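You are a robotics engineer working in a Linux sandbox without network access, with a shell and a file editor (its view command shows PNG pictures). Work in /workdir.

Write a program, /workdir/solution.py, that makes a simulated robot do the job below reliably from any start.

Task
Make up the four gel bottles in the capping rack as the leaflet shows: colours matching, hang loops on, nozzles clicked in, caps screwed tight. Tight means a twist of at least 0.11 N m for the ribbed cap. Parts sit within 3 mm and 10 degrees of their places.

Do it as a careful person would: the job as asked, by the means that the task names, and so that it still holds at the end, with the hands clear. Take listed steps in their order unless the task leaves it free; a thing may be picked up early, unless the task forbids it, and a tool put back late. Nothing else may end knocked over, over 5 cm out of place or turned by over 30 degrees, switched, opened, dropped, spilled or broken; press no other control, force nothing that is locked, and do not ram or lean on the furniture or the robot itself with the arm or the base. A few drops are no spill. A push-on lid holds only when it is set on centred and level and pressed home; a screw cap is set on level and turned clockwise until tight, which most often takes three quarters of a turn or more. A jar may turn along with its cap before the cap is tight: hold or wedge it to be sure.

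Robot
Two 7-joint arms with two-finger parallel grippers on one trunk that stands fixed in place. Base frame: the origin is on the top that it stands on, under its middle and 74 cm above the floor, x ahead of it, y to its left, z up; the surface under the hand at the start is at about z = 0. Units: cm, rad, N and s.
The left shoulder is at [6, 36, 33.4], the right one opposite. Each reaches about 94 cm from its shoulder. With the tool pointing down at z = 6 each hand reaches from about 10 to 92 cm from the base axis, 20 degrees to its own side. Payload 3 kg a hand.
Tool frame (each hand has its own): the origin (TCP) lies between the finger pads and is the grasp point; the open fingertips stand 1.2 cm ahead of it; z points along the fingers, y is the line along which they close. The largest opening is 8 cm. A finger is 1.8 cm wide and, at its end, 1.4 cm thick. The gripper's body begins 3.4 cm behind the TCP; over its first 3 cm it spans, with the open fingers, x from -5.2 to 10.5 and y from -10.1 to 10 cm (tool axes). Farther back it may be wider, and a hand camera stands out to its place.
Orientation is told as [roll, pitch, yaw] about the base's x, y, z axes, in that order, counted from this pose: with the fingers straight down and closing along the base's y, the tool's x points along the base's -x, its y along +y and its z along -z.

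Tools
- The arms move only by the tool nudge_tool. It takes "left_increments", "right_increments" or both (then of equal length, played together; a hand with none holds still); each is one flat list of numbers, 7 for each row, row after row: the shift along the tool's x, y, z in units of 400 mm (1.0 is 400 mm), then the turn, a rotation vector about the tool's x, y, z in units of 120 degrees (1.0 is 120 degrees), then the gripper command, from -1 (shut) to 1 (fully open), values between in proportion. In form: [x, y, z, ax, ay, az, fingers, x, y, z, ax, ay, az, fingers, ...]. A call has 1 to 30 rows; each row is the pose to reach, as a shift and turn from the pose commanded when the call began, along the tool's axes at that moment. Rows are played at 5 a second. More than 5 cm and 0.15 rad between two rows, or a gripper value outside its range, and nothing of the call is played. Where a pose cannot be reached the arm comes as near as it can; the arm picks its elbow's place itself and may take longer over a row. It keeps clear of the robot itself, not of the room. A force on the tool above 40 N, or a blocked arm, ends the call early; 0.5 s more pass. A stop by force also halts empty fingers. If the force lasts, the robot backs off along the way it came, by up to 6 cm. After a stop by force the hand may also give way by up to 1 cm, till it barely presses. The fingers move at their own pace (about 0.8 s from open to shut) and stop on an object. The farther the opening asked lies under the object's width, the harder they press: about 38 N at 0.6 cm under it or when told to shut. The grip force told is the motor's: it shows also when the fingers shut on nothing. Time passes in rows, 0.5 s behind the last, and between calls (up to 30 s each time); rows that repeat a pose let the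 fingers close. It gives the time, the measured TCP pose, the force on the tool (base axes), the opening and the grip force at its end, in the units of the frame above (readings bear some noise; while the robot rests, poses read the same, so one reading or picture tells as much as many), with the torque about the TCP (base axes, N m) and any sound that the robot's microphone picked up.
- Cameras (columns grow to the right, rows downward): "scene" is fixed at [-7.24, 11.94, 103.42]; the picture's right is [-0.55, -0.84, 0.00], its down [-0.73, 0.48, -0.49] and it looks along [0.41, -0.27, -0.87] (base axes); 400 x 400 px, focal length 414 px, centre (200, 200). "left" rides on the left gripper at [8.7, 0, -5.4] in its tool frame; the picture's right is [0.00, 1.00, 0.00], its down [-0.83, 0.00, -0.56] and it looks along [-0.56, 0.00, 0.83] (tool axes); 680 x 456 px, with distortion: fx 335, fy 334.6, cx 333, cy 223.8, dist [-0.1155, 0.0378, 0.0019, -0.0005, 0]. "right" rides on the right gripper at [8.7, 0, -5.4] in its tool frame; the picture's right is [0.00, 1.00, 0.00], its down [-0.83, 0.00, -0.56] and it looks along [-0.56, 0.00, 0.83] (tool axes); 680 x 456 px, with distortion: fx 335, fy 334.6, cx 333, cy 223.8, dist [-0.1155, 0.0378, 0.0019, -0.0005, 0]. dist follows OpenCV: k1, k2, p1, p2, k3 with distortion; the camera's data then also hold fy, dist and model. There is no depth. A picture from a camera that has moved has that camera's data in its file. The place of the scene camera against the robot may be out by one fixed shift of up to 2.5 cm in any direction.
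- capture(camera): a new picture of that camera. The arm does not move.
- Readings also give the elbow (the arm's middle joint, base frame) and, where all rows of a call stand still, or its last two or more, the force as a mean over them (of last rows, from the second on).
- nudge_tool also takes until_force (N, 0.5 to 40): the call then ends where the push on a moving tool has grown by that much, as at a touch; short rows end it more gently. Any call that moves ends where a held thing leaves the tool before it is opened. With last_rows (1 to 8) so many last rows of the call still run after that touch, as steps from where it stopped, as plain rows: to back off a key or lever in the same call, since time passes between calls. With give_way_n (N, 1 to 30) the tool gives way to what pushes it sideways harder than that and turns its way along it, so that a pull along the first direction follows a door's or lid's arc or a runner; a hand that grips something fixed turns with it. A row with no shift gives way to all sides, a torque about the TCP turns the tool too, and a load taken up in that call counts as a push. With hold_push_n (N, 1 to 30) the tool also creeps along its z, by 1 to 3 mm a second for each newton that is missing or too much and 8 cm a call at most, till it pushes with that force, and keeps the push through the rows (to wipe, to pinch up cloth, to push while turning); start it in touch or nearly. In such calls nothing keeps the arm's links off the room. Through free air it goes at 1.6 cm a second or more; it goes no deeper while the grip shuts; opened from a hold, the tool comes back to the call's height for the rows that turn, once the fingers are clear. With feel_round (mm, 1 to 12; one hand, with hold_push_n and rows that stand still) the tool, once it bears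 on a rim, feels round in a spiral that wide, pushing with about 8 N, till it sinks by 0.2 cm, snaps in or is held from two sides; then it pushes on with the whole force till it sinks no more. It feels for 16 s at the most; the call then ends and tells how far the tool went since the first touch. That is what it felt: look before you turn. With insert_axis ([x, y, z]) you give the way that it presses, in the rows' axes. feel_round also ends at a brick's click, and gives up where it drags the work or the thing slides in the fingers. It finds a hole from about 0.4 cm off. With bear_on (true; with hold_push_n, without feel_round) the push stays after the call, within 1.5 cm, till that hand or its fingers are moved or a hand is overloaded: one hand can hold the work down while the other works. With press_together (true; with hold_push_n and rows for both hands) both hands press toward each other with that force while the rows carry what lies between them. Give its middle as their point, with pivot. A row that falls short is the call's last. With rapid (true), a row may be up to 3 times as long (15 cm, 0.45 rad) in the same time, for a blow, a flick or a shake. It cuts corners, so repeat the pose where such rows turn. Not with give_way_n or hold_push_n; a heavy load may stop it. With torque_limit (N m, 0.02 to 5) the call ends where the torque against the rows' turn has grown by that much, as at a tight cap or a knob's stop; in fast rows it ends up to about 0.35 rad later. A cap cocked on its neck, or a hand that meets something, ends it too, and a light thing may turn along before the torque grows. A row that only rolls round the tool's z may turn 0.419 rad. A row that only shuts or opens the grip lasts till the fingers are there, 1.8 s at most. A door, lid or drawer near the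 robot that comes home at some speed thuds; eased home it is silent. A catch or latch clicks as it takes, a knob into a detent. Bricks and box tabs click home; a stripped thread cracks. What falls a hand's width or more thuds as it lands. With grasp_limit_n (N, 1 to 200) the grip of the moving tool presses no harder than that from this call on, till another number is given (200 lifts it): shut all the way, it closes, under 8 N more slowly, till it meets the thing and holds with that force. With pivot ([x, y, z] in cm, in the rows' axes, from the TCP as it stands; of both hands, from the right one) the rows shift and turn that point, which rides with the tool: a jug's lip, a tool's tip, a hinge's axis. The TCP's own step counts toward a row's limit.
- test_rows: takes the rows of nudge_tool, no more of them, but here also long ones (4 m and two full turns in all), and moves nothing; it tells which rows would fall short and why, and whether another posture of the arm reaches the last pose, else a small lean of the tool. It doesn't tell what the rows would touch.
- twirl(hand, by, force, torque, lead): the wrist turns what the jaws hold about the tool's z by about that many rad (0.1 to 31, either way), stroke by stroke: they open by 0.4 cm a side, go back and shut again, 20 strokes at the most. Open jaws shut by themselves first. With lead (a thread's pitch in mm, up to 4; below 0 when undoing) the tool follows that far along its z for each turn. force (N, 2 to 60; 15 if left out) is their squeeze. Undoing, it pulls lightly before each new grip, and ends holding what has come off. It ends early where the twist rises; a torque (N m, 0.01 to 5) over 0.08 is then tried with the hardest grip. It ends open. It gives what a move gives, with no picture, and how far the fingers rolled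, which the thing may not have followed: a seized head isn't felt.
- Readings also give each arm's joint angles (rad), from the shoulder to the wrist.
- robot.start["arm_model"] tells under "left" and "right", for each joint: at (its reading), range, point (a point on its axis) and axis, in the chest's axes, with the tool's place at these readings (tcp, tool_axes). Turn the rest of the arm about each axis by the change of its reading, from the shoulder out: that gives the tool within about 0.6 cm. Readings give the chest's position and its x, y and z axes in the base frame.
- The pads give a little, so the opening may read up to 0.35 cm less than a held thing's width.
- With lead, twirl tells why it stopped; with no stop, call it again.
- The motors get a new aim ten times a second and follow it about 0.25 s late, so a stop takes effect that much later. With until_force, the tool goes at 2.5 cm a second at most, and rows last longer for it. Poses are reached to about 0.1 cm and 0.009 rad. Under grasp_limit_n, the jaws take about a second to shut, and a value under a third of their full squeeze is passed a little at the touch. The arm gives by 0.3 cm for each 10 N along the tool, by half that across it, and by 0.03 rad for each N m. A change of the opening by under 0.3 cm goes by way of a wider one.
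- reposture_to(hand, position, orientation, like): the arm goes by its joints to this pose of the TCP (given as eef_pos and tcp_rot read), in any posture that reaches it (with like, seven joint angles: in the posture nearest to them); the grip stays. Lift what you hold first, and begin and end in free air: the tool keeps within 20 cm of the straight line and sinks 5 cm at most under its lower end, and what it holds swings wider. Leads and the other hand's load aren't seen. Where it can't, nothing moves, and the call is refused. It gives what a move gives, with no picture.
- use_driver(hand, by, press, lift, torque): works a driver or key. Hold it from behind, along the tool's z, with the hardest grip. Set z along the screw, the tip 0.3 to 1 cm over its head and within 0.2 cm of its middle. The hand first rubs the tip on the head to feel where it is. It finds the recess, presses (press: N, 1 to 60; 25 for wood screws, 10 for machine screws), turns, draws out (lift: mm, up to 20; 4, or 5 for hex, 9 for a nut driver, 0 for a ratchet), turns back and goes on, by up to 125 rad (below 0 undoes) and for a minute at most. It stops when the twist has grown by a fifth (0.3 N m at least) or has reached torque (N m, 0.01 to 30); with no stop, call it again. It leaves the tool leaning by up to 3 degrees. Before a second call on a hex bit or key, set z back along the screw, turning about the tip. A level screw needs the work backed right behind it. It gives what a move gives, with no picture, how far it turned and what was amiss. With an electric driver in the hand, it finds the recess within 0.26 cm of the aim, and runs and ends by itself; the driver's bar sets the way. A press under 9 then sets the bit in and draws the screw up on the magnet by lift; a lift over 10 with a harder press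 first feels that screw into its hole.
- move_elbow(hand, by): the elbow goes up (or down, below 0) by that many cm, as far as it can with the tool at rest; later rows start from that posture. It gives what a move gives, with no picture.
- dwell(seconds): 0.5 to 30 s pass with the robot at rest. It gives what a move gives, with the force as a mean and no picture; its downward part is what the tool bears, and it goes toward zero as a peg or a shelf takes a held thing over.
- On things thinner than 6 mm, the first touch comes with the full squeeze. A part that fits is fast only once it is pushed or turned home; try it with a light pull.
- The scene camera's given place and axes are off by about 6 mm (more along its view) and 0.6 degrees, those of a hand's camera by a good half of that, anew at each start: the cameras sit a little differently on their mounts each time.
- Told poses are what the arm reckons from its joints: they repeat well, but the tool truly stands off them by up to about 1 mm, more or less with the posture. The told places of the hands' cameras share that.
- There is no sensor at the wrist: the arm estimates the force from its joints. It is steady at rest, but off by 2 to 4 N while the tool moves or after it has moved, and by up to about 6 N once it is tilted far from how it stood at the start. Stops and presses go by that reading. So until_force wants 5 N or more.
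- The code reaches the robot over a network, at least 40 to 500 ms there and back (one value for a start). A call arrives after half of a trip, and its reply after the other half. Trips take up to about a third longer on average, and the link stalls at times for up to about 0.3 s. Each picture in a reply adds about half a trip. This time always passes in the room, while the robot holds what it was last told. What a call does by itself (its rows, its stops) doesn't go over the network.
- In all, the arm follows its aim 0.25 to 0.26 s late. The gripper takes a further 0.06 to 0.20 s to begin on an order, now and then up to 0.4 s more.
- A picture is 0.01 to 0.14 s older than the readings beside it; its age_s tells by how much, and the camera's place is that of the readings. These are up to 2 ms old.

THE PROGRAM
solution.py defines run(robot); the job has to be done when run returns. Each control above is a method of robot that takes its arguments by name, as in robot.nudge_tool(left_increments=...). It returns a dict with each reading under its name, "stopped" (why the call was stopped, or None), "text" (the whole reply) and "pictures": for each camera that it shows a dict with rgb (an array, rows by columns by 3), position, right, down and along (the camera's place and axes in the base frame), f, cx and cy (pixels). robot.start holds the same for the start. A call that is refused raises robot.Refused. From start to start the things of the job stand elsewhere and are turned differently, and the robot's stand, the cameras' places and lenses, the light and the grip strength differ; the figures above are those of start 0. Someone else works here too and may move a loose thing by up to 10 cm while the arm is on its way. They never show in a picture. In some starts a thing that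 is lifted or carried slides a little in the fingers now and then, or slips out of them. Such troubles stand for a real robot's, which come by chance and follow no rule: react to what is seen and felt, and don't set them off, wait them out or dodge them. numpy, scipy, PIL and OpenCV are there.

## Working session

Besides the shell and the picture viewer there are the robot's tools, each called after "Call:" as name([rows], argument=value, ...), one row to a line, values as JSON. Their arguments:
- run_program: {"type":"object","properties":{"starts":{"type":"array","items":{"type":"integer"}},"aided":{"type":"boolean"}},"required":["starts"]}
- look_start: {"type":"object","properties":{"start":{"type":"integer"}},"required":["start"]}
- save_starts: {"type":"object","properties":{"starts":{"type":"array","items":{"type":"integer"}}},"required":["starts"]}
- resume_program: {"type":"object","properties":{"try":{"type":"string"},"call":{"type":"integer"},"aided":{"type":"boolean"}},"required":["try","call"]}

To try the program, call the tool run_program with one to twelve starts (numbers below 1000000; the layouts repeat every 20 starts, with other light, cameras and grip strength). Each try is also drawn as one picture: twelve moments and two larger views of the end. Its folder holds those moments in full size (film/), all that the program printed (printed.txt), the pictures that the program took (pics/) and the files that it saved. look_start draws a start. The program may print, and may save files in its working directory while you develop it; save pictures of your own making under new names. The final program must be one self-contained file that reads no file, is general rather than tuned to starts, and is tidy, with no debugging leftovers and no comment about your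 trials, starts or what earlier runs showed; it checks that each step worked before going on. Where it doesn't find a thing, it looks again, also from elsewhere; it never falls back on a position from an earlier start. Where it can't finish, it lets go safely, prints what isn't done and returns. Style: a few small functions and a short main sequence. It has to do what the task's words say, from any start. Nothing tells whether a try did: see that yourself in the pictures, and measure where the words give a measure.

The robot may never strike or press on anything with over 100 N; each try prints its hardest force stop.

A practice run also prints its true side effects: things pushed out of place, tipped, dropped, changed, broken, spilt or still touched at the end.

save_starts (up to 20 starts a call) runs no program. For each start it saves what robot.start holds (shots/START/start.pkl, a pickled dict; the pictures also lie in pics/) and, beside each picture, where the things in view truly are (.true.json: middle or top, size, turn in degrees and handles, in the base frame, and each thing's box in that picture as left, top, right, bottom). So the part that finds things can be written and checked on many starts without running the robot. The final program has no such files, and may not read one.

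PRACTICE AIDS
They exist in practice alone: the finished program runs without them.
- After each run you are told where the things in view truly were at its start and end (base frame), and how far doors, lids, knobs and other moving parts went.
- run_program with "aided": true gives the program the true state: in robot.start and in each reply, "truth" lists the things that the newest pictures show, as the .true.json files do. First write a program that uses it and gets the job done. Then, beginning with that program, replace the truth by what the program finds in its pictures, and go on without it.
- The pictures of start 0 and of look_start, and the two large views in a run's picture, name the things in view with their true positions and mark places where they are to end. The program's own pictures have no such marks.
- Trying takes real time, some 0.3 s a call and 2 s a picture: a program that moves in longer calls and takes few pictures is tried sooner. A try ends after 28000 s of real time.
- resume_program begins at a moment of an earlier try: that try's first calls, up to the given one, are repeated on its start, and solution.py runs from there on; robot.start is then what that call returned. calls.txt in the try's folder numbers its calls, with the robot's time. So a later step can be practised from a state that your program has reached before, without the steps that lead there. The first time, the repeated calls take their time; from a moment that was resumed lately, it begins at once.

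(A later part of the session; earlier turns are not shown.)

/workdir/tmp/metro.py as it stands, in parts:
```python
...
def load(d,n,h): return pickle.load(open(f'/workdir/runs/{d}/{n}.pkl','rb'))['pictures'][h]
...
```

```bash
cd /workdir; cat tmp/metro.py; cat tmp/fit.py; cat tmp/exp.py
```

```text
import sys; sys.path.insert(0,'/workdir')
from devlib import *
from scipy.optimize import least_squares
from scipy.ndimage import map_coordinates, gaussian_filter1d
class View:
    def __init__(s,pic,m=np.zeros(7)):
        s.pic=pic; s.img=pic['rgb'].astype(np.float32); s.R0=Rot.from_matrix(np.array([pic['right'],pic['down'],pic['along']]).T).as_matrix(); s.t0=np.array(pic['position']); s.set(m)
    def set(s,m):
        s.R=s.R0@cv2.Rodrigues(np.array(m[3:6],float))[0]; s.t=s.t0+s.R0@m[:3]; s.fs=1+m[6]
    def proj(s,P):
        c=(np.asarray(P)-s.t)@s.R; x=c[...,0]/c[...,2]; y=c[...,1]/c[...,2]; k1,k2,p1,p2,_=s.pic['dist']
        r=x*x+y*y; k=1+k1*r+k2*r*r
        return np.stack([s.pic['cx']+s.fs*s.pic['f']*(x*k+2*p1*x*y+p2*(r+2*x*x)),s.pic['cy']+s.fs*s.pic['fy']*(y*k+p1*(r+2*y*y)+2*p2*x*y)],-1)
    def sample(s,uv):
        return cv2.remap(s.img,uv[...,0].astype(np.float32),uv[...,1].astype(np.float32),cv2.INTER_CUBIC,borderMode=cv2.BORDER_REPLICATE)
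def rrect(cx,cy,hx,hy,z,r,step=.35):
    P=[];T=[]
    for sg in (1,-1):
        for y in np.linspace(-hy+r,hy-r,max(2,int(2*(hy-r)/step))): P.append([cx+sg*hx,cy+y,z]);T.append([0,1,0])
        for x in np.linspace(-hx+r,hx-r,max(2,int(2*(hx-r)/step))): P.append([cx+x,cy+sg*hy,z]);T.append([1,0,0])
    return np.array(P,float),np.array(T,float)
G0=np.array([3.37,13.45,0.0,6.6,0,1.43,1.93,-2.42,.57,1.4])
def rack(g,pose):
    def rr(cx,cy,hx,hy,r,nx,ny):
        u=np.linspace(-1,1,ny)*(hy-r); v=np.linspace(-1,1,nx)*(hx-r)
        P=np.vstack([np.c_[np.full(ny,cx+s*hx),cy+u] for s in (1,-1)]+[np.c_[cx+v,np.full(nx,cy+s*hy)] for s in (1,-1)])
        T=np.vstack([np.tile([0,1.],(2*ny,1)),np.tile([1.,0],(2*nx,1))]); return P,T
    L=[rr(0,0,g[0],g[1],.4,12,40)]
    for k in range(4):
        y=(k-1.5)*g[3]
        L.append(rr(g[4],y,g[5],g[6],.8,4,6)); L.append(rr(g[7],y,g[8],g[9],.25,3,6))
    P=np.vstack([l[0] for l in L]);T=np.vstack([l[1] for l in L])
    c,s=np.cos(pose[2]),np.sin(pose[2]); M=np.array([[c,-s],[s,c]])
    return np.c_[P@M.T+pose[:2],np.full(len(P),3.2+pose[3])],np.c_[T@M.T,np.zeros(len(P))]
def edges(v,P,T,L):
    uv=v.proj(P); t=v.proj(P+.01*T)-uv; t/=np.linalg.norm(t,axis=1)[:,None]; n=np.c_[-t[:,1],t[:,0]]
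    s=np.arange(-L-2,L+2.01,.5)
    prof=sum(v.sample(uv[:,None]+s[None,:,None]*n[:,None]+k*t[:,None]) for k in (-1.5,0,1.5))/3
    prof=(prof/255)**1.0*255
    g=np.linalg.norm(gaussian_filter1d(prof,1.6,axis=1,order=1),axis=2)
    w=g*np.exp(-.5*(s/L)**2); w[:,:2]=0; w[:,-2:]=0
    i=w.argmax(1); a=np.arange(len(P))
    for _ in range(2):
        i=np.clip(i+np.argmax(np.stack([g[a,i-1],g[a,i],g[a,i+1]]),0)-1,1,len(s)-2)
    d=s[i]+.25*np.clip((g[a,i+1]-g[a,i-1])/(2*g[a,i]-g[a,i+1]-g[a,i-1]+1e-9),-2,2)
    ok=(uv[:,0]>6)&(uv[:,0]<674)&(uv[:,1]>6)&(uv[:,1]<450)&(g[a,i]>1.0)&~((uv[:,1]>295)&(np.abs(uv[:,0]-335)>100))
    return uv+d[:,None]*n,n,ok
def load(d,n,h): return pickle.load(open(f'/workdir/runs/{d}/{n}.pkl','rb'))['pictures'][h]
if __name__=='__main__':
  for h,names in (('right',[f'R{i}' for i in range(9)]),('left',[f'L{i}' for i in range(6)])):
    V=[View(load('007_start0',n,h)) for n in names]
    x=np.r_[np.zeros(7),30.4,-6.6,0,0,G0]
    for L in (9,6,4,3,2,2):
        for v in V: v.set(x[:7])
        P,T=rack(x[11:],x[7:11]); E=[edges(v,P,T,L) for v in V]
        def res(x,split=False):
            P,_=rack(x[11:],x[7:11]); out=[]
            for v,(e,n,ok) in zip(V,E):
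                v.set(x[:7]); out.append(((v.proj(P)-e)*n).sum(1)[ok])
            if split: return out
            return np.concatenate(out+[(x[11:]-G0)*(3000 if L>3 else 1),[x[6]*(1e4 if L>5 else 10)]])
        x=least_squares(res,x,loss='cauchy',f_scale=max(.5,L/4)).x
    print(h,'mount',x[:7].round(4),'pose',x[7:11].round(3),'geom',x[11:].round(3))
    print([(round(float(np.median(abs(r))),2),len(r)) for r in res(x,True)])
    # per-view offsets
    for v,(e,n,ok),nm in zip(V,E,names):
        f=lambda p:((v.proj(rack(x[11:],x[7:11]+p)[0])-e)*n).sum(1)[ok]
        r=least_squares(f,np.zeros(4),loss='cauchy',f_scale=.5); print(nm,r.x.round(3),np.median(abs(r.fun)).round(2))
    np.save(f'tmp/mount_{h}.npy',x)
import sys; sys.path.insert(0,'/workdir/tmp')
from metro import *
def ring(r,z,x=0,n=48):
    a=np.arange(n)*2*np.pi/n; return np.c_[x+r*np.cos(a),r*np.sin(a),np.full(n,z)]
def oblong(a,b,z,n=48,e=3.6):
    t=np.arange(n)*2*np.pi/n+.01; c,s=np.cos(t),np.sin(t); k=(abs(c)**e+abs(s)**e)**(-1/e)
    return np.c_[a*c*k,b*s*k,np.full(n,z)]
S=np.vstack
SH={'bottle':[S([oblong(1.7,1.2,0),oblong(1.8,1.3,.2),oblong(1.8,1.3,4.7),oblong(1.6,1.1,5.1)]),S([ring(.8,5.1),ring(.8,6.8)])],
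 'loop':[S([ring(1.24,0),ring(1.24,.4)]),S([ring(.85,0,1.92),ring(.85,.4,1.92)])],
 'nozzle':[S([ring(.5,0),ring(.57,.2),ring(.57,.7)]),S([ring(.75,.7),ring(.75,1.4)]),S([ring(.35,1.4),ring(.18,2)])],
 'cap':[S([ring(1.18,0),ring(1.18,2.85),ring(1.12,2.9)])]}
def outline(v,shape,R,t,step=2.5):
    hulls=[];out=[]
    for X in shape:
        uv=v.proj(X@R.T+t).astype(np.float32); i=cv2.convexHull(uv,returnPoints=False).ravel(); hulls.append(uv[i])
        j=np.roll(i,-1); d=uv[j]-uv[i]; l=np.linalg.norm(d,axis=1)+1e-9; cum=np.r_[0,np.cumsum(l)]
        s=np.arange(0,cum[-1],step); k=np.searchsorted(cum,s,'right')-1; f=((s-cum[k])/l[k])[:,None]
        out.append((X[i[k]]*(1-f)+X[j[k]]*f,np.c_[d[k,1],-d[k,0]]/l[k,None]))
    P=[];N=[]
    for a,(X,n) in enumerate(out):
        uv=v.proj(X@R.T+t); keep=np.array([all(cv2.pointPolygonTest(h,tuple(map(float,p)),True)<-.5 for b,h in enumerate(hulls) if b!=a) for p in uv])
        P.append(X[keep]);N.append(n[keep])
    return S(P),S(N)
def seek(v,uv,n,L):
    t=np.c_[n[:,1],-n[:,0]]; s=np.arange(-L-2,L+2.01,.5)
    prof=sum(v.sample(uv[:,None]+s[None,:,None]*n[:,None]+k*t[:,None]) for k in (-1.2,0,1.2))/3
    g=np.linalg.norm(gaussian_filter1d(prof,1.8,axis=1,order=1),axis=2)
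    w=g*np.exp(-.5*(s/L)**2); w[:,:2]=0; w[:,-2:]=0
    i=w.argmax(1); a=np.arange(len(uv))
    for _ in range(2): i=np.clip(i+np.argmax(np.stack([g[a,i-1],g[a,i],g[a,i+1]]),0)-1,1,len(s)-2)
    d=s[i]+.25*np.clip((g[a,i+1]-g[a,i-1])/(2*g[a,i]-g[a,i+1]-g[a,i-1]+1e-9),-2,2)
    return uv+d[:,None]*n,g[a,i]
def Rz(a): return Rot.from_euler('z',a).as_matrix()
def fit(views,shape,pose,x,Ls=(10,6,4,2.5,2.5)):
    x=np.array(x,float)
    for L in Ls:
        E=[]
        for v in views:
            R,t=pose(x); X,n=outline(v,shape,R,t); e,g=seek(v,v.proj(X@R.T+t),n,L); E.append((X,n,e,np.minimum(g/4,1)))
        def res(x):
            R,t=pose(x); return np.concatenate([((v.proj(X@R.T+t)-e)*n).sum(1)*w for v,(X,n,e,w) in zip(views,E)])
        r=least_squares(res,x,loss='cauchy',f_scale=max(.6,L/4)); x=r.x
    return x,np.median(abs(r.fun))
def draw(v,shape,R,t,z=5,half=45):
    X,n=outline(v,shape,R,t); uv=v.proj(X@R.T+t); c=(uv.min(0)+uv.max(0))/2
    M=np.array([[-z,0,z*(half+c[0])],[0,-z,z*(half+c[1])]])
    im=cv2.warpAffine(np.clip(v.img[:,:,::-1]*1.5,0,255).astype(np.uint8),M,(int(2*half*z),)*2,flags=cv2.INTER_CUBIC)
    for p in uv@M[:,:2].T+M[:,2]: cv2.circle(im,(int(round(p[0])),int(round(p[1]))),1,(0,0,255),-1)
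    return im
if __name__=='__main__':
    from parts import V
    ims=[]
    for kind,h,names,x0,z,zoom in (('nozzle','right',['Rn0','Rn2',('noz2','004_start0')],[40.8,-12,0],.6,6),('cap','right',['Rc0','Rc1'],[47.2,-3.2,0],.6,3),('loop','right',['Rl0','Rl1','Rl2'],[36.4,-34.1,0],1.4,3),('bottle','left',['Lb0','Lb2','Lb3','Lb4',('bot1','004_start0'),('bot3','004_start0')],[40.9,8.4,-1.03],.6,2.5)):
        for n in names:
            v=V(n,h) if isinstance(n,str) else V(n[0],h,n[1])
            pose=lambda x:(Rz(x[2] if kind in('loop','bottle') else 0),np.array([x[0],x[1],z]))
            x,q=fit([v],SH[kind],pose,x0); print(kind,n,x.round(3),q.round(2))
            ims.append(draw(v,SH[kind],*pose(x),zoom,180/zoom))
    ims+= [ims[0]*0]*(-len(ims)%5)
    cv2.imwrite('tmp/a.png',S([np.hstack(ims[i:i+5]) for i in range(0,len(ims),5)]))
import sys; sys.path.insert(0,'/workdir'); sys.path.insert(0,'/workdir/tmp')
from fit import *
SH['bottle']=[S([oblong(1.72,1.22,0),oblong(1.84,1.34,.2),oblong(1.84,1.34,4.7),oblong(1.6,1.1,5.1)]),S([ring(.8,5.1),ring(.8,6.8)])]
class E(Bot):
    def __init__(s,robot):
        super().__init__(robot); st=pickle.load(open('/workdir/shots/0/start.pkl','rb')); s.K={h:Kin(st,h) for h in ('left','right')}
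        s.m={h:np.load(f'/workdir/tmp/mount_{h}.npy')[:7] for h in s.K}
        for h in s.K: s.g[h]=-1 if s.last[h+'_gripper_force']>3 else s.last[h+'_finger_gap']/4-1
    def go(b,h,p,yaw,pitch=0):
        p=np.array(p,float); sg=1 if h=='left' else -1; Q=ori(yaw,pitch)
        az=np.arctan2(p[1]-36*sg,p[0]-6)
        q=b.K[h].ik(p,Q,np.array([-sg*az,0,0,2.4,0,.8,sg*(yaw-az)]),0)
        return b.repo(h,p,Q,q)
    def see(b,h,name): return View(b.snap(h,name),b.m[h])
    def err(b,h,p,Q):
        pp,QQ=b.pose(h); return np.array(p)-pp,Rot.from_matrix(Q@QQ.T).as_rotvec()
    def fine(b,h,p,Q=None,n=3,**kw):
        Q=b.cmd[h][1] if Q is None else Q
        b.move(h,p,Q,**kw)
        for i in range(n+1):
            e,w=b.err(h,p,Q); print('   fine',e.round(2),w.round(3))
            if i==n or (np.linalg.norm(e[:2])<.025 and abs(e[2])<.05): break
            b.move(h,b.cmd[h][0]+e,Rot.from_rotvec(w).as_matrix()@b.cmd[h][1])
    def say(b,h,tag):
        b.show(h,tag)
        t=[l for l in b.last['text'].split('\n') if not l.startswith(('left_','right_','chest','time'))and 'joints allow' not in l]
        if t: print('    TEXT',t)
def gap(w): return w/4-1
```

Call:
run_program(starts=[10,11,12,13,14,15,16,17,18,19], aided=true)

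```text
start 10: the program ran to its end; ended at 63 s after 32 calls; force stops 0; side effects: none; picture: runs/015_start10/film.png
truly, at the start (base frame, cm): open mint bottle middle [35.8, 15.2, 4.0], turned -1.0 degrees; hang loop middle [30.7, -29.1, 1.6], turned 0.0 degrees; open lemon bottle middle [24.4, 33.3, 4.0], turned 45.0 degrees; hang loop middle [37.2, -29.1, 1.6], turned 0.0 degrees; open rose bottle middle [21.7, -5.2, 4.0], turned 14.0 degrees; hang loop middle [36.2, -22.1, 1.6], turned 0.0 degrees; open lavender bottle middle [41.7, 31.3, 4.0], turned -79.0 degrees; hang loop middle [29.7, -22.1, 1.6], turned 0.0 degrees; dropper nozzle middle [50.7, 15.3, 1.6], turned -129.0 degrees; ribbed cap middle [46.7, -21.5, 2.1], turned -108.0 degrees; dropper nozzle middle [20.9, 25.3, 1.6], turned 51.0 degrees; ribbed cap middle [30.5, 19.8, 2.1], turned 129.0 degrees; dropper nozzle middle [41.1, -22.6, 1.6], turned -47.0 degrees; ribbed cap middle [45.3, -5.9, 2.1], turned 2.0 degrees; dropper nozzle middle [23.3, -9.6, 1.6], turned -95.0 degrees; ribbed cap middle [22.2, 15.4, 2.1], turned 96.0 degrees
truly, at the end (base frame, cm): open mint bottle middle [35.8, 15.2, 4.0], turned -1.0 degrees; hang loop middle [30.7, -29.1, 1.6], turned 0.0 degrees; open lemon bottle middle [24.4, 33.3, 4.0], turned 45.0 degrees; hang loop middle [37.2, -29.1, 1.6], turned 0.0 degrees; open rose bottle middle [21.7, -5.2, 4.0], turned 14.0 degrees; hang loop middle [36.2, -22.1, 1.6], turned 0.0 degrees; open lavender bottle middle [41.7, 31.3, 4.0], turned -79.0 degrees; hang loop middle [29.7, -22.1, 1.6], turned 0.0 degrees; dropper nozzle middle [50.7, 15.3, 1.6], turned -129.0 degrees; ribbed cap middle [46.7, -21.5, 2.1], turned -108.0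 degrees; dropper nozzle middle [20.9, 25.3, 1.6], turned 51.0 degrees; ribbed cap middle [30.5, 19.8, 2.1], turned 129.0 degrees; dropper nozzle middle [41.1, -22.6, 1.6], turned -47.0 degrees; ribbed cap middle [45.3, -5.9, 2.1], turned 2.0 degrees; dropper nozzle middle [23.3, -9.6, 1.6], turned -95.0 degrees; ribbed cap middle [22.2, 15.4, 2.1], turned 96.0 degrees
 t 29.6 [36.02, -5.0, 25.05] [-0.004, -0.7, 3.142] q [0.59, 0.094, 0.037, 2.169, 0.389, 1.482, -2.67] elb [15.11, -29.49, 64.08] None
46.857699394226074

start 11: the program ran to its end; ended at 68 s after 32 calls; force stops 1, the hardest at 40 N; side effects: none; picture: runs/015_start11/film.png
truly, at the start (base frame, cm): open mint bottle middle [15.0, 24.4, 4.0], turned -23.0 degrees; hang loop middle [25.7, -29.1, 1.6], turned 0.0 degrees; open lemon bottle middle [35.3, 21.1, 4.0], turned -172.0 degrees; hang loop middle [32.2, -29.1, 1.6], turned 0.0 degrees; open rose bottle middle [17.4, 12.4, 4.0], turned -4.0 degrees; hang loop middle [31.2, -22.1, 1.6], turned 0.0 degrees; open lavender bottle middle [41.7, 26.0, 4.0], turned -10.0 degrees; hang loop middle [24.7, -22.1, 1.6], turned 0.0 degrees; ribbed cap middle [46.3, -8.5, 2.1], turned 103.0 degrees; dropper nozzle middle [22.3, 29.6, 1.6], turned 56.0 degrees; ribbed cap middle [34.6, -34.1, 2.1], turned -27.0 degrees; ribbed cap middle [19.3, -28.9, 2.1], turned 170.0 degrees; dropper nozzle middle [15.4, -3.9, 1.6], turned -155.0 degrees; ribbed cap middle [42.0, -24.5, 2.1], turned -51.0 degrees; bottling leaflet middle [58.9, -1.6, 13.3], turned -90.0 degrees
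truly, at the end (base frame, cm): open mint bottle middle [15.0, 24.4, 4.0], turned -23.0 degrees; hang loop middle [25.7, -29.1, 1.6], turned 0.0 degrees; open lemon bottle middle [35.3, 21.1, 4.0], turned -172.0 degrees; hang loop middle [32.2, -29.1, 1.6], turned 0.0 degrees; open rose bottle middle [17.4, 12.4, 4.0], turned -4.0 degrees; hang loop middle [31.2, -22.1, 1.6], turned 0.0 degrees; open lavender bottle middle [41.7, 26.0, 4.0], turned -10.0 degrees; hang loop middle [24.7, -22.1, 1.6], turned 0.0 degrees; dropper nozzle middle [32.3, 2.8, 1.6], turned 50.0 degrees; ribbed cap middle [46.3, -8.5, 2.1], turned 103.0 degrees; dropper nozzle middle [22.3, 29.6, 1.6], turned 56.0 degrees; ribbed cap middle [34.6, -34.1, 2.1], turned -27.0 degrees; dropper nozzle middle [27.3, 23.0, 1.6], turned 166.0 degrees; ribbed cap middle [19.3, -28.9, 2.1], turned 170.0 degrees; dropper nozzle middle [15.4, -3.9, 1.6], turned -155.0 degrees; ribbed cap middle [42.0, -24.5, 2.1], turned -51.0 degrees
 t 31.5 [35.98, -5.02, 25.03] [-0.002, -0.698, -3.14] q [0.621, 0.094, 0.005, 2.169, 0.387, 1.482, -2.672] elb [15.1, -29.4, 64.1] None
53.16498827934265

start 12: the program ran to its end; ended at 57 s after 32 calls; force stops 0; side effects: none; picture: runs/015_start12/film.png
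truly, at the start (base frame, cm): open mint bottle middle [41.0, 30.8, 4.0], turned -40.0 degrees; hang loop middle [25.7, -29.1, 1.6], turned 0.0 degrees; open lemon bottle middle [40.2, 4.0, 4.0], turned -153.0 degrees; hang loop middle [32.2, -29.1, 1.6], turned 0.0 degrees; open rose bottle middle [17.4, 10.7, 4.0], turned 65.0 degrees; hang loop middle [31.2, -22.1, 1.6], turned 0.0 degrees; open lavender bottle middle [24.5, 30.0, 4.0], turned -87.0 degrees; hang loop middle [24.7, -22.1, 1.6], turned 0.0 degrees; dropper nozzle middle [42.6, -30.7, 1.6], turned -7.0 degrees; ribbed cap middle [45.8, -0.1, 2.1], turned -134.0 degrees; dropper nozzle middle [31.6, -1.5, 1.6], turned -104.0 degrees; ribbed cap middle [42.4, 12.3, 2.1], turned 123.0 degrees; dropper nozzle middle [29.5, 19.8, 1.6], turned 38.0 degrees; ribbed cap middle [32.6, 5.5, 2.1], turned 143.0 degrees; bottling leaflet middle [59.7, -0.9, 13.3], turned -91.0 degrees; black work mat middle [30.9, -1.6, 1.0], turned -90.0 degrees
truly, at the end (base frame, cm): open mint bottle middle [41.0, 30.8, 4.0], turned -40.0 degrees; hang loop middle [25.7, -29.1, 1.6], turned 0.0 degrees; open lemon bottle middle [40.2, 4.0, 4.0], turned -153.0 degrees; hang loop middle [32.2, -29.1, 1.6], turned 0.0 degrees; open rose bottle middle [17.4, 10.7, 4.0], turned 65.0 degrees; hang loop middle [31.2, -22.1, 1.6], turned 0.0 degrees; open lavender bottle middle [24.5, 30.0, 4.0], turned -87.0 degrees; hang loop middle [24.7, -22.1, 1.6], turned 0.0 degrees; dropper nozzle middle [42.6, -30.7, 1.6], turned -7.0 degrees; ribbed cap middle [45.8, -0.1, 2.1], turned -134.0 degrees; dropper nozzle middle [31.6, -1.5, 1.6], turned -104.0 degrees; ribbed cap middle [42.4, 12.3, 2.1], turned 123.0 degrees; dropper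 nozzle middle [14.1, -1.9, 1.6], turned 92.0 degrees; ribbed cap middle [18.5, -0.1, 2.1], turned 134.0 degrees; dropper nozzle middle [29.5, 19.8, 1.6], turned 38.0 degrees; ribbed cap middle [32.6, 5.5, 2.1], turned 143.0 degrees
 t 27.4 [35.97, -5.02, 25.03] [0.002, -0.698, 3.135] q [0.614, 0.093, 0.012, 2.169, 0.389, 1.482, -2.667] elb [15.1, -29.52, 64.09] None
43.29637169837952

start 13: the program ran to its end; ended at 60 s after 32 calls; force stops 0; side effects: none; picture: runs/015_start13/film.png
truly, at the start (base frame, cm): open mint bottle middle [20.0, 10.0, 4.0], turned 93.0 degrees; hang loop middle [30.7, -34.1, 1.6], turned 0.0 degrees; open lemon bottle middle [27.9, 28.6, 4.0], turned -32.0 degrees; hang loop middle [37.2, -34.1, 1.6], turned 0.0 degrees; open rose bottle middle [20.1, -5.6, 4.0], turned 28.0 degrees; hang loop middle [36.2, -27.1, 1.6], turned 0.0 degrees; open lavender bottle middle [41.3, 3.0, 4.0], turned -20.0 degrees; hang loop middle [29.7, -27.1, 1.6], turned 0.0 degrees; dropper nozzle middle [46.3, -38.0, 1.6], turned 62.0 degrees; ribbed cap middle [37.5, -23.1, 2.1], turned 18.0 degrees; dropper nozzle middle [45.1, 11.3, 1.6], turned 46.0 degrees; ribbed cap middle [22.5, -13.0, 2.1], turned -92.0 degrees; dropper nozzle middle [41.3, 12.8, 1.6], turned 52.0 degrees; ribbed cap middle [40.0, -13.9, 2.1], turned 41.0 degrees; dropper nozzle middle [40.7, 30.2, 1.6], turned 39.0 degrees; ribbed cap middle [23.9, -27.5, 2.1], turned 91.0 degrees
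truly, at the end (base frame, cm): open mint bottle middle [20.0, 10.0, 4.0], turned 93.0 degrees; hang loop middle [30.7, -34.1, 1.6], turned 0.0 degrees; open lemon bottle middle [27.9, 28.6, 4.0], turned -32.0 degrees; hang loop middle [37.2, -34.1, 1.6], turned 0.0 degrees; open rose bottle middle [20.1, -5.6, 4.0], turned 28.0 degrees; hang loop middle [36.2, -27.1, 1.6], turned 0.0 degrees; open lavender bottle middle [41.3, 3.0, 4.0], turned -20.0 degrees; hang loop middle [29.7, -27.1, 1.6], turned 0.0 degrees; dropper nozzle middle [46.3, -38.0, 1.6], turned 62.0 degrees; ribbed cap middle [37.5, -23.1, 2.1], turned 18.0 degrees; dropper nozzle middle [45.1, 11.3, 1.6], turned 46.0 degrees; ribbed cap middle [22.5, -13.0, 2.1], turned -92.0 degrees; dropper nozzle middle [41.3, 12.8, 1.6], turned 52.0 degrees; ribbed cap middle [40.0, -13.9, 2.1], turned 41.0 degrees; dropper nozzle middle [40.7, 30.2, 1.6], turned 39.0 degrees; ribbed cap middle [23.9, -27.5, 2.1], turned 91.0 degrees
 t 28.0 [35.98, -5.0, 24.94] [0.0, -0.7, -3.142] q [0.595, 0.098, 0.031, 2.166, 0.386, 1.482, -2.67] elb [15.19, -29.39, 63.99] None
49.364766120910645

start 14: the program ran to its end; ended at 61 s after 32 calls; force stops 0; side effects: none; picture: runs/015_start14/film.png
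truly, at the start (base frame, cm): open mint bottle middle [48.0, 5.4, 4.0], turned -44.0 degrees; hang loop middle [30.7, -24.1, 1.6], turned 0.0 degrees; open lemon bottle middle [50.6, 24.8, 4.0], turned 32.0 degrees; hang loop middle [37.2, -24.1, 1.6], turned 0.0 degrees; open rose bottle middle [29.2, 38.7, 4.0], turned -92.0 degrees; hang loop middle [36.2, -17.1, 1.6], turned 0.0 degrees; open lavender bottle middle [20.9, 7.7, 4.0], turned -168.0 degrees; hang loop middle [29.7, -17.1, 1.6], turned 0.0 degrees; ribbed cap middle [50.6, -4.3, 2.1], turned 133.0 degrees; dropper nozzle middle [45.5, -10.5, 1.6], turned -9.0 degrees; ribbed cap middle [40.3, -28.6, 2.1], turned -154.0 degrees; dropper nozzle middle [47.1, -14.2, 1.6], turned -30.0 degrees; ribbed cap middle [33.5, -30.2, 2.1], turned -57.0 degrees; dropper nozzle middle [48.5, 12.5, 1.6], turned 86.0 degrees; ribbed cap middle [47.9, 18.8, 2.1], turned -63.0 degrees; bottling leaflet middle [64.7, 0.0, 13.3], turned -89.0 degrees
truly, at the end (base frame, cm): open mint bottle middle [48.0, 5.4, 4.0], turned -44.0 degrees; hang loop middle [30.7, -24.1, 1.6], turned 0.0 degrees; open lemon bottle middle [50.6, 24.8, 4.0], turned 32.0 degrees; hang loop middle [37.2, -24.1, 1.6], turned 0.0 degrees; open rose bottle middle [29.2, 38.7, 4.0], turned -92.0 degrees; hang loop middle [36.2, -17.1, 1.6], turned 0.0 degrees; open lavender bottle middle [20.9, 7.7, 4.0], turned -168.0 degrees; hang loop middle [29.7, -17.1, 1.6], turned 0.0 degrees; dropper nozzle middle [19.2, 12.4, 1.6], turned -76.0 degrees; ribbed cap middle [50.6, -4.3, 2.1], turned 133.0 degrees; dropper nozzle middle [45.5, -10.5, 1.6], turned -9.0 degrees; ribbed cap middle [40.3, -28.6, 2.1], turned -154.0 degrees; dropper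 nozzle middle [47.1, -14.2, 1.6], turned -30.0 degrees; ribbed cap middle [33.5, -30.2, 2.1], turned -57.0 degrees; dropper nozzle middle [48.5, 12.5, 1.6], turned 86.0 degrees; ribbed cap middle [47.9, 18.8, 2.1], turned -63.0 degrees
 t 28.9 [36.01, -5.01, 25.02] [0.004, -0.703, 3.135] q [0.733, 0.098, -0.11, 2.166, 0.398, 1.491, -2.674] elb [14.99, -29.1, 64.09] None
48.81901574134827

start 15: the program ran to its end; ended at 58 s after 32 calls; force stops 0; side effects: none; picture: runs/015_start15/film.png
truly, at the start (base frame, cm): open mint bottle middle [21.8, 14.8, 4.0], turned 32.0 degrees; hang loop middle [30.7, -14.1, 1.6], turned 0.0 degrees; open lemon bottle middle [39.5, 44.0, 4.0], turned -60.0 degrees; hang loop middle [37.2, -14.1, 1.6], turned 0.0 degrees; open rose bottle middle [33.9, 32.9, 4.0], turned 111.0 degrees; hang loop middle [36.2, -7.1, 1.6], turned 0.0 degrees; open lavender bottle middle [51.3, 19.4, 4.0], turned 83.0 degrees; hang loop middle [29.7, -7.1, 1.6], turned 0.0 degrees; dropper nozzle middle [48.0, 25.1, 1.6], turned 75.0 degrees; ribbed cap middle [21.2, 0.6, 2.1], turned 82.0 degrees; dropper nozzle middle [41.8, 15.7, 1.6], turned -134.0 degrees; ribbed cap middle [48.4, -6.8, 2.1], turned 54.0 degrees; dropper nozzle middle [46.8, 11.9, 1.6], turned 84.0 degrees; ribbed cap middle [39.7, 8.6, 2.1], turned 62.0 degrees; dropper nozzle middle [24.7, 45.9, 1.6], turned -123.0 degrees; ribbed cap middle [21.3, 25.6, 2.1], turned -115.0 degrees
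truly, at the end (base frame, cm): open mint bottle middle [21.8, 14.8, 4.0], turned 32.0 degrees; hang loop middle [30.7, -14.1, 1.6], turned 0.0 degrees; open lemon bottle middle [39.5, 44.0, 4.0], turned -60.0 degrees; hang loop middle [37.2, -14.1, 1.6], turned 0.0 degrees; open rose bottle middle [33.9, 32.9, 4.0], turned 111.0 degrees; hang loop middle [36.2, -7.1, 1.6], turned 0.0 degrees; open lavender bottle middle [51.3, 19.4, 4.0], turned 83.0 degrees; hang loop middle [29.7, -7.1, 1.6], turned 0.0 degrees; dropper nozzle middle [48.0, 25.1, 1.6], turned 75.0 degrees; ribbed cap middle [21.2, 0.6, 2.1], turned 82.0 degrees; dropper nozzle middle [41.8, 15.7, 1.6], turned -134.0 degrees; ribbed cap middle [48.4, -6.8, 2.1], turned 54.0 degrees; dropper nozzle middle [46.8, 11.9, 1.6], turned 84.0 degrees; ribbed cap middle [39.7, 8.6, 2.1], turned 62.0 degrees; dropper nozzle middle [24.7, 45.9, 1.6], turned -123.0 degrees; ribbed cap middle [21.3, 25.6, 2.1], turned -115.0 degrees
 t 27.7 [36.03, -4.99, 25.0] [-0.005, -0.696, -3.141] q [0.55, 0.094, 0.077, 2.169, 0.386, 1.477, -2.669] elb [15.2, -29.63, 64.11] None
43.31627678871155

start 16: the program ran to its end; ended at 65 s after 32 calls; force stops 0; side effects: none; picture: runs/015_start16/film.png
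truly, at the start (base frame, cm): open mint bottle middle [29.9, 15.3, 4.0], turned -35.0 degrees; open lemon bottle middle [41.7, 25.1, 4.0], turned 106.0 degrees; hang loop middle [37.2, -34.1, 1.6], turned 0.0 degrees; open rose bottle middle [46.3, 16.3, 4.0], turned 105.0 degrees; hang loop middle [36.2, -27.1, 1.6], turned 0.0 degrees; open lavender bottle middle [23.3, 25.2, 4.0], turned 15.0 degrees; ribbed cap middle [48.8, -10.5, 2.1], turned 73.0 degrees; dropper nozzle middle [43.6, -3.3, 1.6], turned 127.0 degrees; ribbed cap middle [23.6, 5.7, 2.1], turned -89.0 degrees; dropper nozzle middle [42.5, -19.9, 1.6], turned 177.0 degrees; ribbed cap middle [24.7, -40.4, 2.1], turned 48.0 degrees; dropper nozzle middle [41.5, -11.7, 1.6], turned 64.0 degrees; ribbed cap middle [47.9, -4.1, 2.1], turned -80.0 degrees; bottling leaflet middle [63.9, -6.6, 13.3], turned -90.0 degrees; black work mat middle [35.9, -6.6, 1.0], turned -90.0 degrees; capping rack middle [30.4, -6.6, 1.9], turned -90.0 degrees
truly, at the end (base frame, cm): open mint bottle middle [29.9, 15.3, 4.0], turned -35.0 degrees; hang loop middle [30.7, -34.1, 1.6], turned 0.0 degrees; open lemon bottle middle [41.7, 25.1, 4.0], turned 106.0 degrees; hang loop middle [37.2, -34.1, 1.6], turned 0.0 degrees; open rose bottle middle [46.3, 16.3, 4.0], turned 105.0 degrees; hang loop middle [36.2, -27.1, 1.6], turned 0.0 degrees; open lavender bottle middle [23.3, 25.2, 4.0], turned 15.0 degrees; hang loop middle [29.7, -27.1, 1.6], turned 0.0 degrees; ribbed cap middle [48.8, -10.5, 2.1], turned 73.0 degrees; dropper nozzle middle [43.6, -3.3, 1.6], turned 127.0 degrees; ribbed cap middle [23.6, 5.7, 2.1], turned -89.0 degrees; dropper nozzle middle [42.5, -19.9, 1.6], turned 177.0 degrees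; ribbed cap middle [24.7, -40.4, 2.1], turned 48.0 degrees; dropper nozzle middle [41.5, -11.7, 1.6], turned 64.0 degrees; ribbed cap middle [47.9, -4.1, 2.1], turned -80.0 degrees
 t 31.2 [35.99, -5.03, 24.99] [-0.007, -0.702, -3.136] q [0.695, 0.096, -0.072, 2.168, 0.396, 1.485, -2.681] elb [15.01, -29.3, 64.1] None
51.34539866447449

start 17: the program ran to its end; ended at 54 s after 32 calls; force stops 0; side effects: none; picture: runs/015_start17/film.png
truly, at the start (base frame, cm): open mint bottle middle [43.3, 13.6, 4.0], turned 146.0 degrees; hang loop middle [30.7, -24.1, 1.6], turned 0.0 degrees; open lemon bottle middle [31.6, 34.6, 4.0], turned 174.0 degrees; hang loop middle [37.2, -24.1, 1.6], turned 0.0 degrees; open rose bottle middle [19.0, -1.9, 4.0], turned -3.0 degrees; hang loop middle [36.2, -17.1, 1.6], turned 0.0 degrees; open lavender bottle middle [21.0, 9.2, 4.0], turned 3.0 degrees; hang loop middle [29.7, -17.1, 1.6], turned 0.0 degrees; dropper nozzle middle [47.5, -26.3, 1.6], turned 131.0 degrees; ribbed cap middle [51.2, 0.1, 2.1], turned -101.0 degrees; dropper nozzle middle [45.2, 33.6, 1.6], turned -24.0 degrees; ribbed cap middle [33.2, 26.5, 2.1], turned -167.0 degrees; dropper nozzle middle [30.6, -12.6, 1.6], turned 61.0 degrees; ribbed cap middle [38.2, 1.2, 2.1], turned 65.0 degrees; dropper nozzle middle [23.1, 30.4, 1.6], turned -129.0 degrees; ribbed cap middle [47.8, -7.2, 2.1], turned 115.0 degrees
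truly, at the end (base frame, cm): open mint bottle middle [43.3, 13.6, 4.0], turned 146.0 degrees; hang loop middle [30.7, -24.1, 1.6], turned 0.0 degrees; open lemon bottle middle [31.6, 34.6, 4.0], turned 174.0 degrees; hang loop middle [37.2, -24.1, 1.6], turned 0.0 degrees; open rose bottle middle [19.0, -1.9, 4.0], turned -3.0 degrees; hang loop middle [36.2, -17.1, 1.6], turned 0.0 degrees; open lavender bottle middle [21.0, 9.2, 4.0], turned 3.0 degrees; hang loop middle [29.7, -17.1, 1.6], turned 0.0 degrees; dropper nozzle middle [47.5, -26.3, 1.6], turned 131.0 degrees; ribbed cap middle [51.2, 0.1, 2.1], turned -101.0 degrees; dropper nozzle middle [45.2, 33.6, 1.6], turned -24.0 degrees; ribbed cap middle [33.2, 26.5, 2.1], turned -167.0 degrees; dropper nozzle middle [30.6, -12.6, 1.6], turned 61.0 degrees; ribbed cap middle [38.2, 1.2, 2.1], turned 65.0 degrees; dropper nozzle middle [23.1, 30.4, 1.6], turned -129.0 degrees; ribbed cap middle [47.8, -7.2, 2.1], turned 115.0 degrees
 t 25.8 [35.98, -5.03, 24.98] [0.004, -0.699, 3.138] q [0.728, 0.096, -0.101, 2.168, 0.394, 1.485, -2.676] elb [14.91, -29.21, 64.11] None
44.06722021102905

start 18: the program ran to its end; ended at 63 s after 32 calls; force stops 1, the hardest at 40 N; side effects: none; picture: runs/015_start18/film.png
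truly, at the start (base frame, cm): open mint bottle middle [43.5, 20.1, 4.0], turned -103.0 degrees; hang loop middle [25.7, -24.1, 1.6], turned 0.0 degrees; open lemon bottle middle [36.1, 30.9, 4.0], turned -109.0 degrees; hang loop middle [32.2, -24.1, 1.6], turned 0.0 degrees; open rose bottle middle [43.7, 4.1, 4.0], turned 117.0 degrees; hang loop middle [31.2, -17.1, 1.6], turned 0.0 degrees; open lavender bottle middle [29.8, 36.5, 4.0], turned -94.0 degrees; hang loop middle [24.7, -17.1, 1.6], turned 0.0 degrees; dropper nozzle middle [24.5, -13.2, 1.6], turned 154.0 degrees; ribbed cap middle [36.6, 7.9, 2.1], turned 75.0 degrees; dropper nozzle middle [25.7, 24.1, 1.6], turned 127.0 degrees; ribbed cap middle [18.0, -0.6, 2.1], turned 153.0 degrees; dropper nozzle middle [43.9, 11.3, 1.6], turned 61.0 degrees; ribbed cap middle [43.8, -21.3, 2.1], turned 17.0 degrees; dropper nozzle middle [35.5, 24.1, 1.6], turned 38.0 degrees; ribbed cap middle [44.4, -2.3, 2.1], turned -13.0 degrees
truly, at the end (base frame, cm): open mint bottle middle [43.5, 20.1, 4.0], turned -103.0 degrees; hang loop middle [25.7, -24.1, 1.6], turned 0.0 degrees; open lemon bottle middle [36.1, 30.9, 4.0], turned -109.0 degrees; hang loop middle [32.2, -24.1, 1.6], turned 0.0 degrees; open rose bottle middle [43.7, 4.1, 4.0], turned 117.0 degrees; hang loop middle [31.2, -17.1, 1.6], turned 0.0 degrees; open lavender bottle middle [29.8, 36.5, 4.0], turned -94.0 degrees; hang loop middle [24.7, -17.1, 1.6], turned 0.0 degrees; dropper nozzle middle [24.5, -13.2, 1.6], turned 154.0 degrees; ribbed cap middle [36.6, 7.9, 2.1], turned 75.0 degrees; dropper nozzle middle [25.7, 24.1, 1.6], turned 127.0 degrees; ribbed cap middle [18.0, -0.6, 2.1], turned 153.0 degrees; dropper nozzle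 middle [43.9, 11.3, 1.6], turned 61.0 degrees; ribbed cap middle [43.8, -21.3, 2.1], turned 17.0 degrees; dropper nozzle middle [35.5, 24.1, 1.6], turned 38.0 degrees; ribbed cap middle [44.4, -2.3, 2.1], turned -13.0 degrees
 t 30.3 [36.01, -4.97, 24.99] [-0.002, -0.698, 3.14] q [0.62, 0.096, 0.007, 2.169, 0.389, 1.48, -2.67] elb [15.11, -29.41, 64.11] None
52.275635957717896

start 19: the program ran to its end; ended at 53 s after 32 calls; force stops 0; side effects: none; picture: runs/015_start19/film.png
truly, at the start (base frame, cm): open mint bottle middle [15.4, 4.5, 4.0], turned 75.0 degrees; hang loop middle [25.7, -19.1, 1.6], turned 0.0 degrees; open lemon bottle middle [41.1, 39.4, 4.0], turned 166.0 degrees; hang loop middle [32.2, -19.1, 1.6], turned 0.0 degrees; open rose bottle middle [26.1, 45.8, 4.0], turned 125.0 degrees; hang loop middle [31.2, -12.1, 1.6], turned 0.0 degrees; open lavender bottle middle [22.9, 33.7, 4.0], turned -20.0 degrees; hang loop middle [24.7, -12.1, 1.6], turned 0.0 degrees; dropper nozzle middle [45.8, 13.4, 1.6], turned 146.0 degrees; ribbed cap middle [36.5, -24.3, 2.1], turned -164.0 degrees; dropper nozzle middle [22.5, 41.3, 1.6], turned 153.0 degrees; ribbed cap middle [40.3, 14.4, 2.1], turned 85.0 degrees; dropper nozzle middle [33.4, 18.1, 1.6], turned -112.0 degrees; ribbed cap middle [21.7, -26.2, 2.1], turned -127.0 degrees; dropper nozzle middle [25.4, 27.4, 1.6], turned 57.0 degrees; ribbed cap middle [42.0, 8.9, 2.1], turned 12.0 degrees
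truly, at the end (base frame, cm): open mint bottle middle [15.4, 4.5, 4.0], turned 75.0 degrees; hang loop middle [25.7, -19.1, 1.6], turned 0.0 degrees; open lemon bottle middle [41.1, 39.4, 4.0], turned 166.0 degrees; hang loop middle [32.2, -19.1, 1.6], turned 0.0 degrees; open rose bottle middle [26.1, 45.8, 4.0], turned 125.0 degrees; hang loop middle [31.2, -12.1, 1.6], turned 0.0 degrees; open lavender bottle middle [22.9, 33.7, 4.0], turned -20.0 degrees; hang loop middle [24.7, -12.1, 1.6], turned 0.0 degrees; dropper nozzle middle [45.8, 13.4, 1.6], turned 146.0 degrees; ribbed cap middle [36.5, -24.3, 2.1], turned -164.0 degrees; dropper nozzle middle [22.5, 41.3, 1.6], turned 153.0 degrees; ribbed cap middle [40.3, 14.4, 2.1], turned 85.0 degrees; dropper nozzle middle [33.4, 18.1, 1.6], turned -112.0 degrees; ribbed cap middle [21.7, -26.2, 2.1], turned -127.0 degrees; dropper nozzle middle [25.4, 27.4, 1.6], turned 57.0 degrees; ribbed cap middle [42.0, 8.9, 2.1], turned 12.0 degrees
 t 25.0 [35.96, -5.01, 25.02] [0.005, -0.702, 3.138] q [0.599, 0.098, 0.028, 2.166, 0.386, 1.487, -2.665] elb [15.21, -29.41, 64.01] None
43.57616710662842
```

```bash
cd /workdir; python3 -c "
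import pickle,cv2,numpy as np
D=pickle.load(open('runs/014_start0/data.pkl','rb'))
print(D.keys()); print({k:v for k,v in D['right_s0'].items() if k!='rgb'})
for t in D['right_s0_truth']: print(t)
im=np.vstack([np.hstack([D[n]['rgb'] for n in r]) for r in (('right_s0','right_s1'),('left_s0','left_s1'),('pole','right_c0'))])
cv2.imwrite('tmp/a.png',im[:,:,::-1])
"
```

```text
dict_keys(['right_s0', 'right_s0_truth', 'right_s1', 'right_s1_truth', 'right_c0', 'right_c0_truth', 'right_c1', 'right_c1_truth', 'right_c2', 'right_c2_truth', 'right_c3', 'right_c3_truth', 'pole', 'pole_truth', 'left_s0', 'left_s0_truth', 'left_s1', 'left_s1_truth', 'left_c0', 'left_c0_truth', 'left_c1', 'left_c1_truth', 'left_c2', 'left_c2_truth', 'left_c3', 'left_c3_truth'])
{'position': array([ 32.92, -29.99,  41.88]), 'right': array([-0.0033,  1.    , -0.0018]), 'down': array([0.9999, 0.0033, 0.0126]), 'along': array([ 0.0126, -0.0018, -0.9999]), 'f': 335.0, 'cx': 333.0, 'cy': 223.8, 'fy': 334.6, 'dist': array([-0.1155,  0.0378,  0.0019, -0.0005,  0.    ]), 'model': 'radial', 'age_s': 0.09}
{'name': 'open mint bottle', 'centre': [40.9, 8.4, 4.0], 'size': [3.7, 2.7, 6.8], 'yaw': -59.0, 'tilt': 0, 'foot_top_z': [0.6, 7.4]}
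{'name': 'hang loop', 'centre': [30.7, -34.1, 1.6], 'size': [4.0, 2.4, 0.4], 'yaw': 0.0, 'tilt': 0, 'foot_top_z': [1.4, 1.8]}
{'name': 'open lemon bottle', 'centre': [20.0, 22.3, 4.0], 'size': [3.7, 2.7, 6.8], 'yaw': 7.0, 'tilt': 0, 'foot_top_z': [0.6, 7.4]}
{'name': 'hang loop', 'centre': [37.2, -34.1, 1.6], 'size': [4.0, 2.4, 0.4], 'yaw': 0.0, 'tilt': 0, 'foot_top_z': [1.4, 1.8]}
{'name': 'open rose bottle', 'centre': [36.4, 30.1, 4.0], 'size': [3.7, 2.7, 6.8], 'yaw': 171.0, 'tilt': 0, 'foot_top_z': [0.6, 7.4]}
{'name': 'hang loop', 'centre': [36.2, -27.1, 1.6], 'size': [4.0, 2.4, 0.4], 'yaw': 0.0, 'tilt': 0, 'foot_top_z': [1.4, 1.8]}
{'name': 'open lavender bottle', 'centre': [38.3, 25.1, 4.0], 'size': [3.7, 2.7, 6.8], 'yaw': 96.0, 'tilt': 0, 'foot_top_z': [0.6, 7.4]}
{'name': 'hang loop', 'centre': [29.7, -27.1, 1.6], 'size': [4.0, 2.4, 0.4], 'yaw': 0.0, 'tilt': 0, 'foot_top_z': [1.4, 1.8]}
{'name': 'dropper nozzle', 'centre': [40.8, -12.0, 1.6], 'size': [1.5, 1.5, 2.0], 'yaw': -146.0, 'tilt': 0, 'foot_top_z': [0.6, 2.6]}
{'name': 'ribbed cap', 'centre': [21.3, -29.1, 2.1], 'size': [2.4, 2.4, 2.9], 'yaw': 98.0, 'tilt': 0, 'foot_top_z': [0.6, 3.5]}
{'name': 'dropper nozzle', 'centre': [46.1, 19.4, 1.6], 'size': [1.5, 1.5, 2.0], 'yaw': -102.0, 'tilt': 0, 'foot_top_z': [0.6, 2.6]}
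{'name': 'ribbed cap', 'centre': [44.8, 1.2, 2.1], 'size': [2.4, 2.4, 2.9], 'yaw': -178.0, 'tilt': 0, 'foot_top_z': [0.6, 3.5]}
{'name': 'dropper nozzle', 'centre': [19.2, -17.3, 1.6], 'size': [1.5, 1.5, 2.0], 'yaw': -85.0, 'tilt': 0, 'foot_top_z': [0.6, 2.6]}
{'name': 'ribbed cap', 'centre': [26.9, -40.0, 2.1], 'size': [2.4, 2.4, 2.9], 'yaw': 45.0, 'tilt': 0, 'foot_top_z': [0.6, 3.5]}
{'name': 'dropper nozzle', 'centre': [45.8, 4.8, 1.6], 'size': [1.5, 1.5, 2.0], 'yaw': 60.0, 'tilt': 0, 'foot_top_z': [0.6, 2.6]}
{'name': 'ribbed cap', 'centre': [47.2, -3.2, 2.1], 'size': [2.4, 2.4, 2.9], 'yaw': 69.0, 'tilt': 0, 'foot_top_z': [0.6, 3.5]}
```

View /workdir/tmp/a.png

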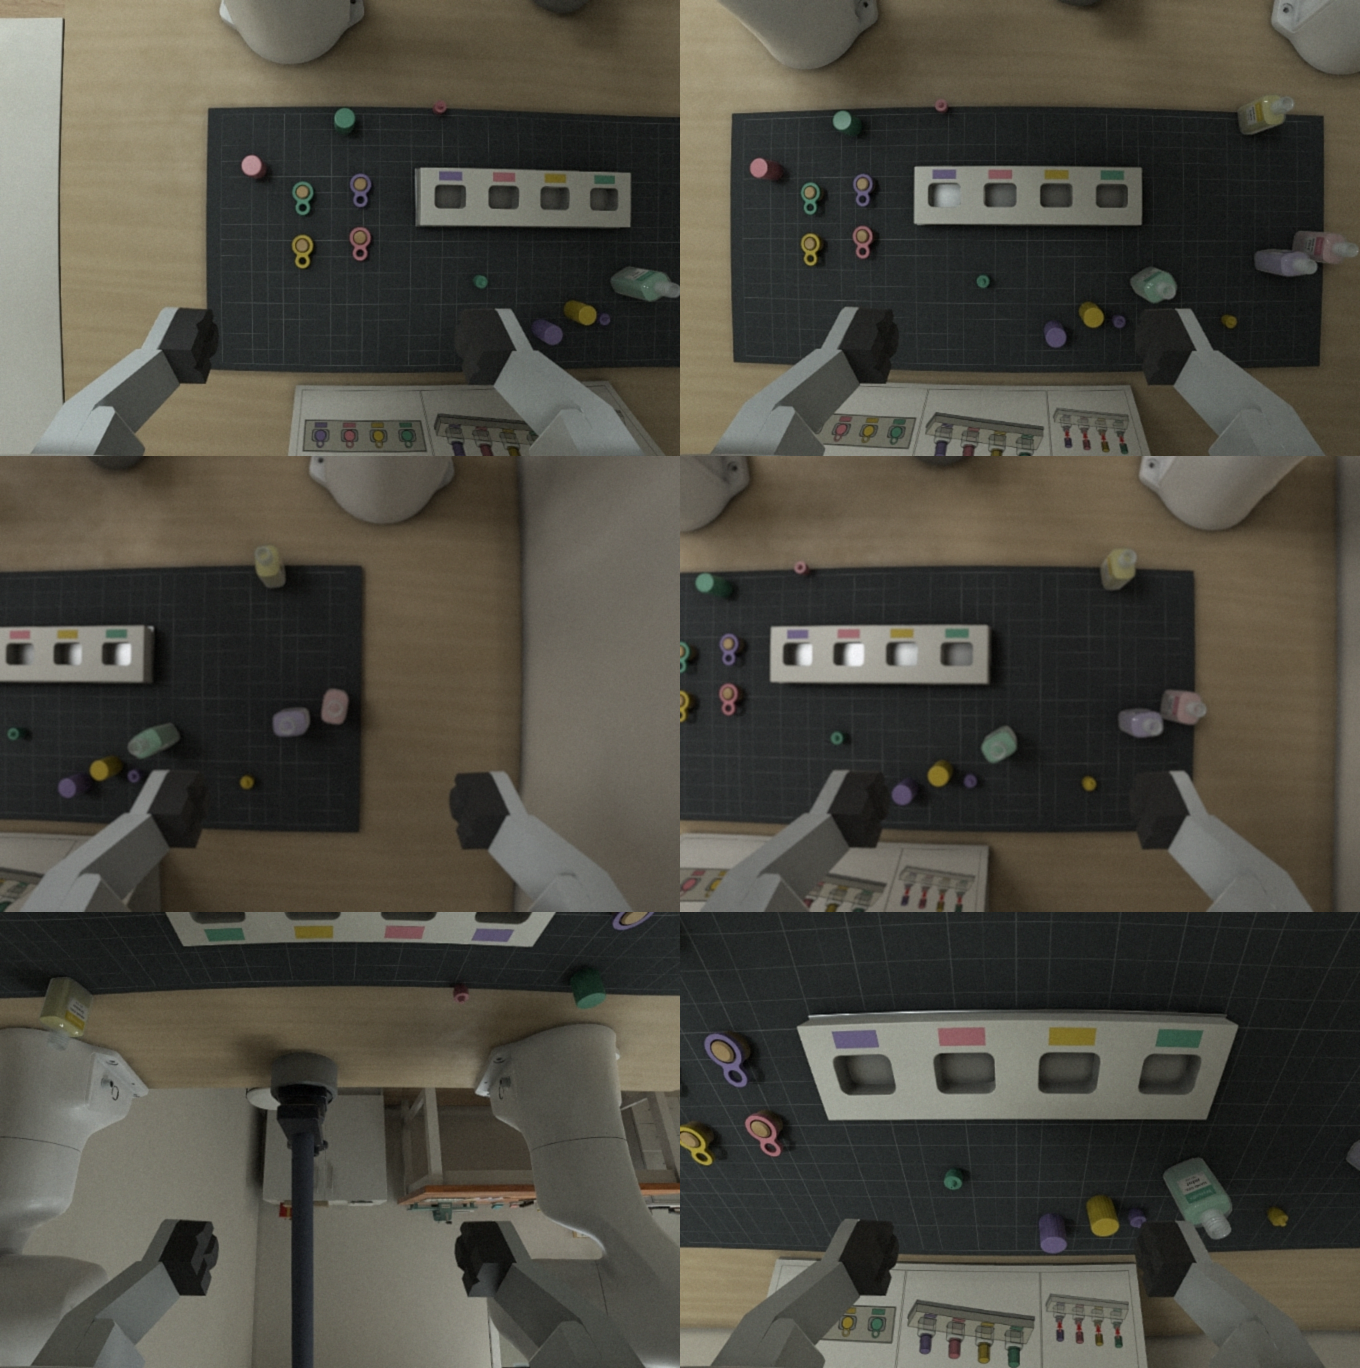

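```bash
cd /workdir; cut -c1-260 runs/015_start11/calls.txt; echo; cut -c1-260 runs/015_start18/calls.txt | grep -n -i -B1 -A1 "stop\|force"; ls runs/015_start11 runs/015_start11/film
```

```text
1 1.9 s reposture_to
2 3.9 s reposture_to
3 4.3 s capture
4 6.5 s reposture_to
5 7.0 s capture
6 9.7 s reposture_to
7 10.2 s capture
8 13.6 s reposture_to
9 14.1 s capture
10 17.5 s reposture_to
11 18.0 s capture
12 22.8 s reposture_to
13 23.2 s capture
14 25.4 s reposture_to
15 31.5 s reposture_to
16 31.9 s capture
17 37.8 s reposture_to
18 40.2 s reposture_to
19 41.8 s reposture_to
20 42.2 s capture
21 45.0 s reposture_to
22 45.4 s capture
23 48.9 s reposture_to
24 49.3 s capture
25 52.8 s reposture_to
26 53.2 s capture
27 56.7 s reposture_to
28 57.1 s capture
29 61.9 s reposture_to
30 62.4 s capture
31 64.5 s reposture_to
32 67.3 s reposture_to

runs/015_start11:
calls.txt
data.pkl
film
film.png
pics
printed.txt
solution.py

runs/015_start11/film:
00_0s.png
01_7s.png
02_14s.png
03_23s.png
04_32s.png
05_38s.png
06_38s.png
07_45s.png
08_53s.png
09_62s.png
10_67s.png
11_68s.png
```

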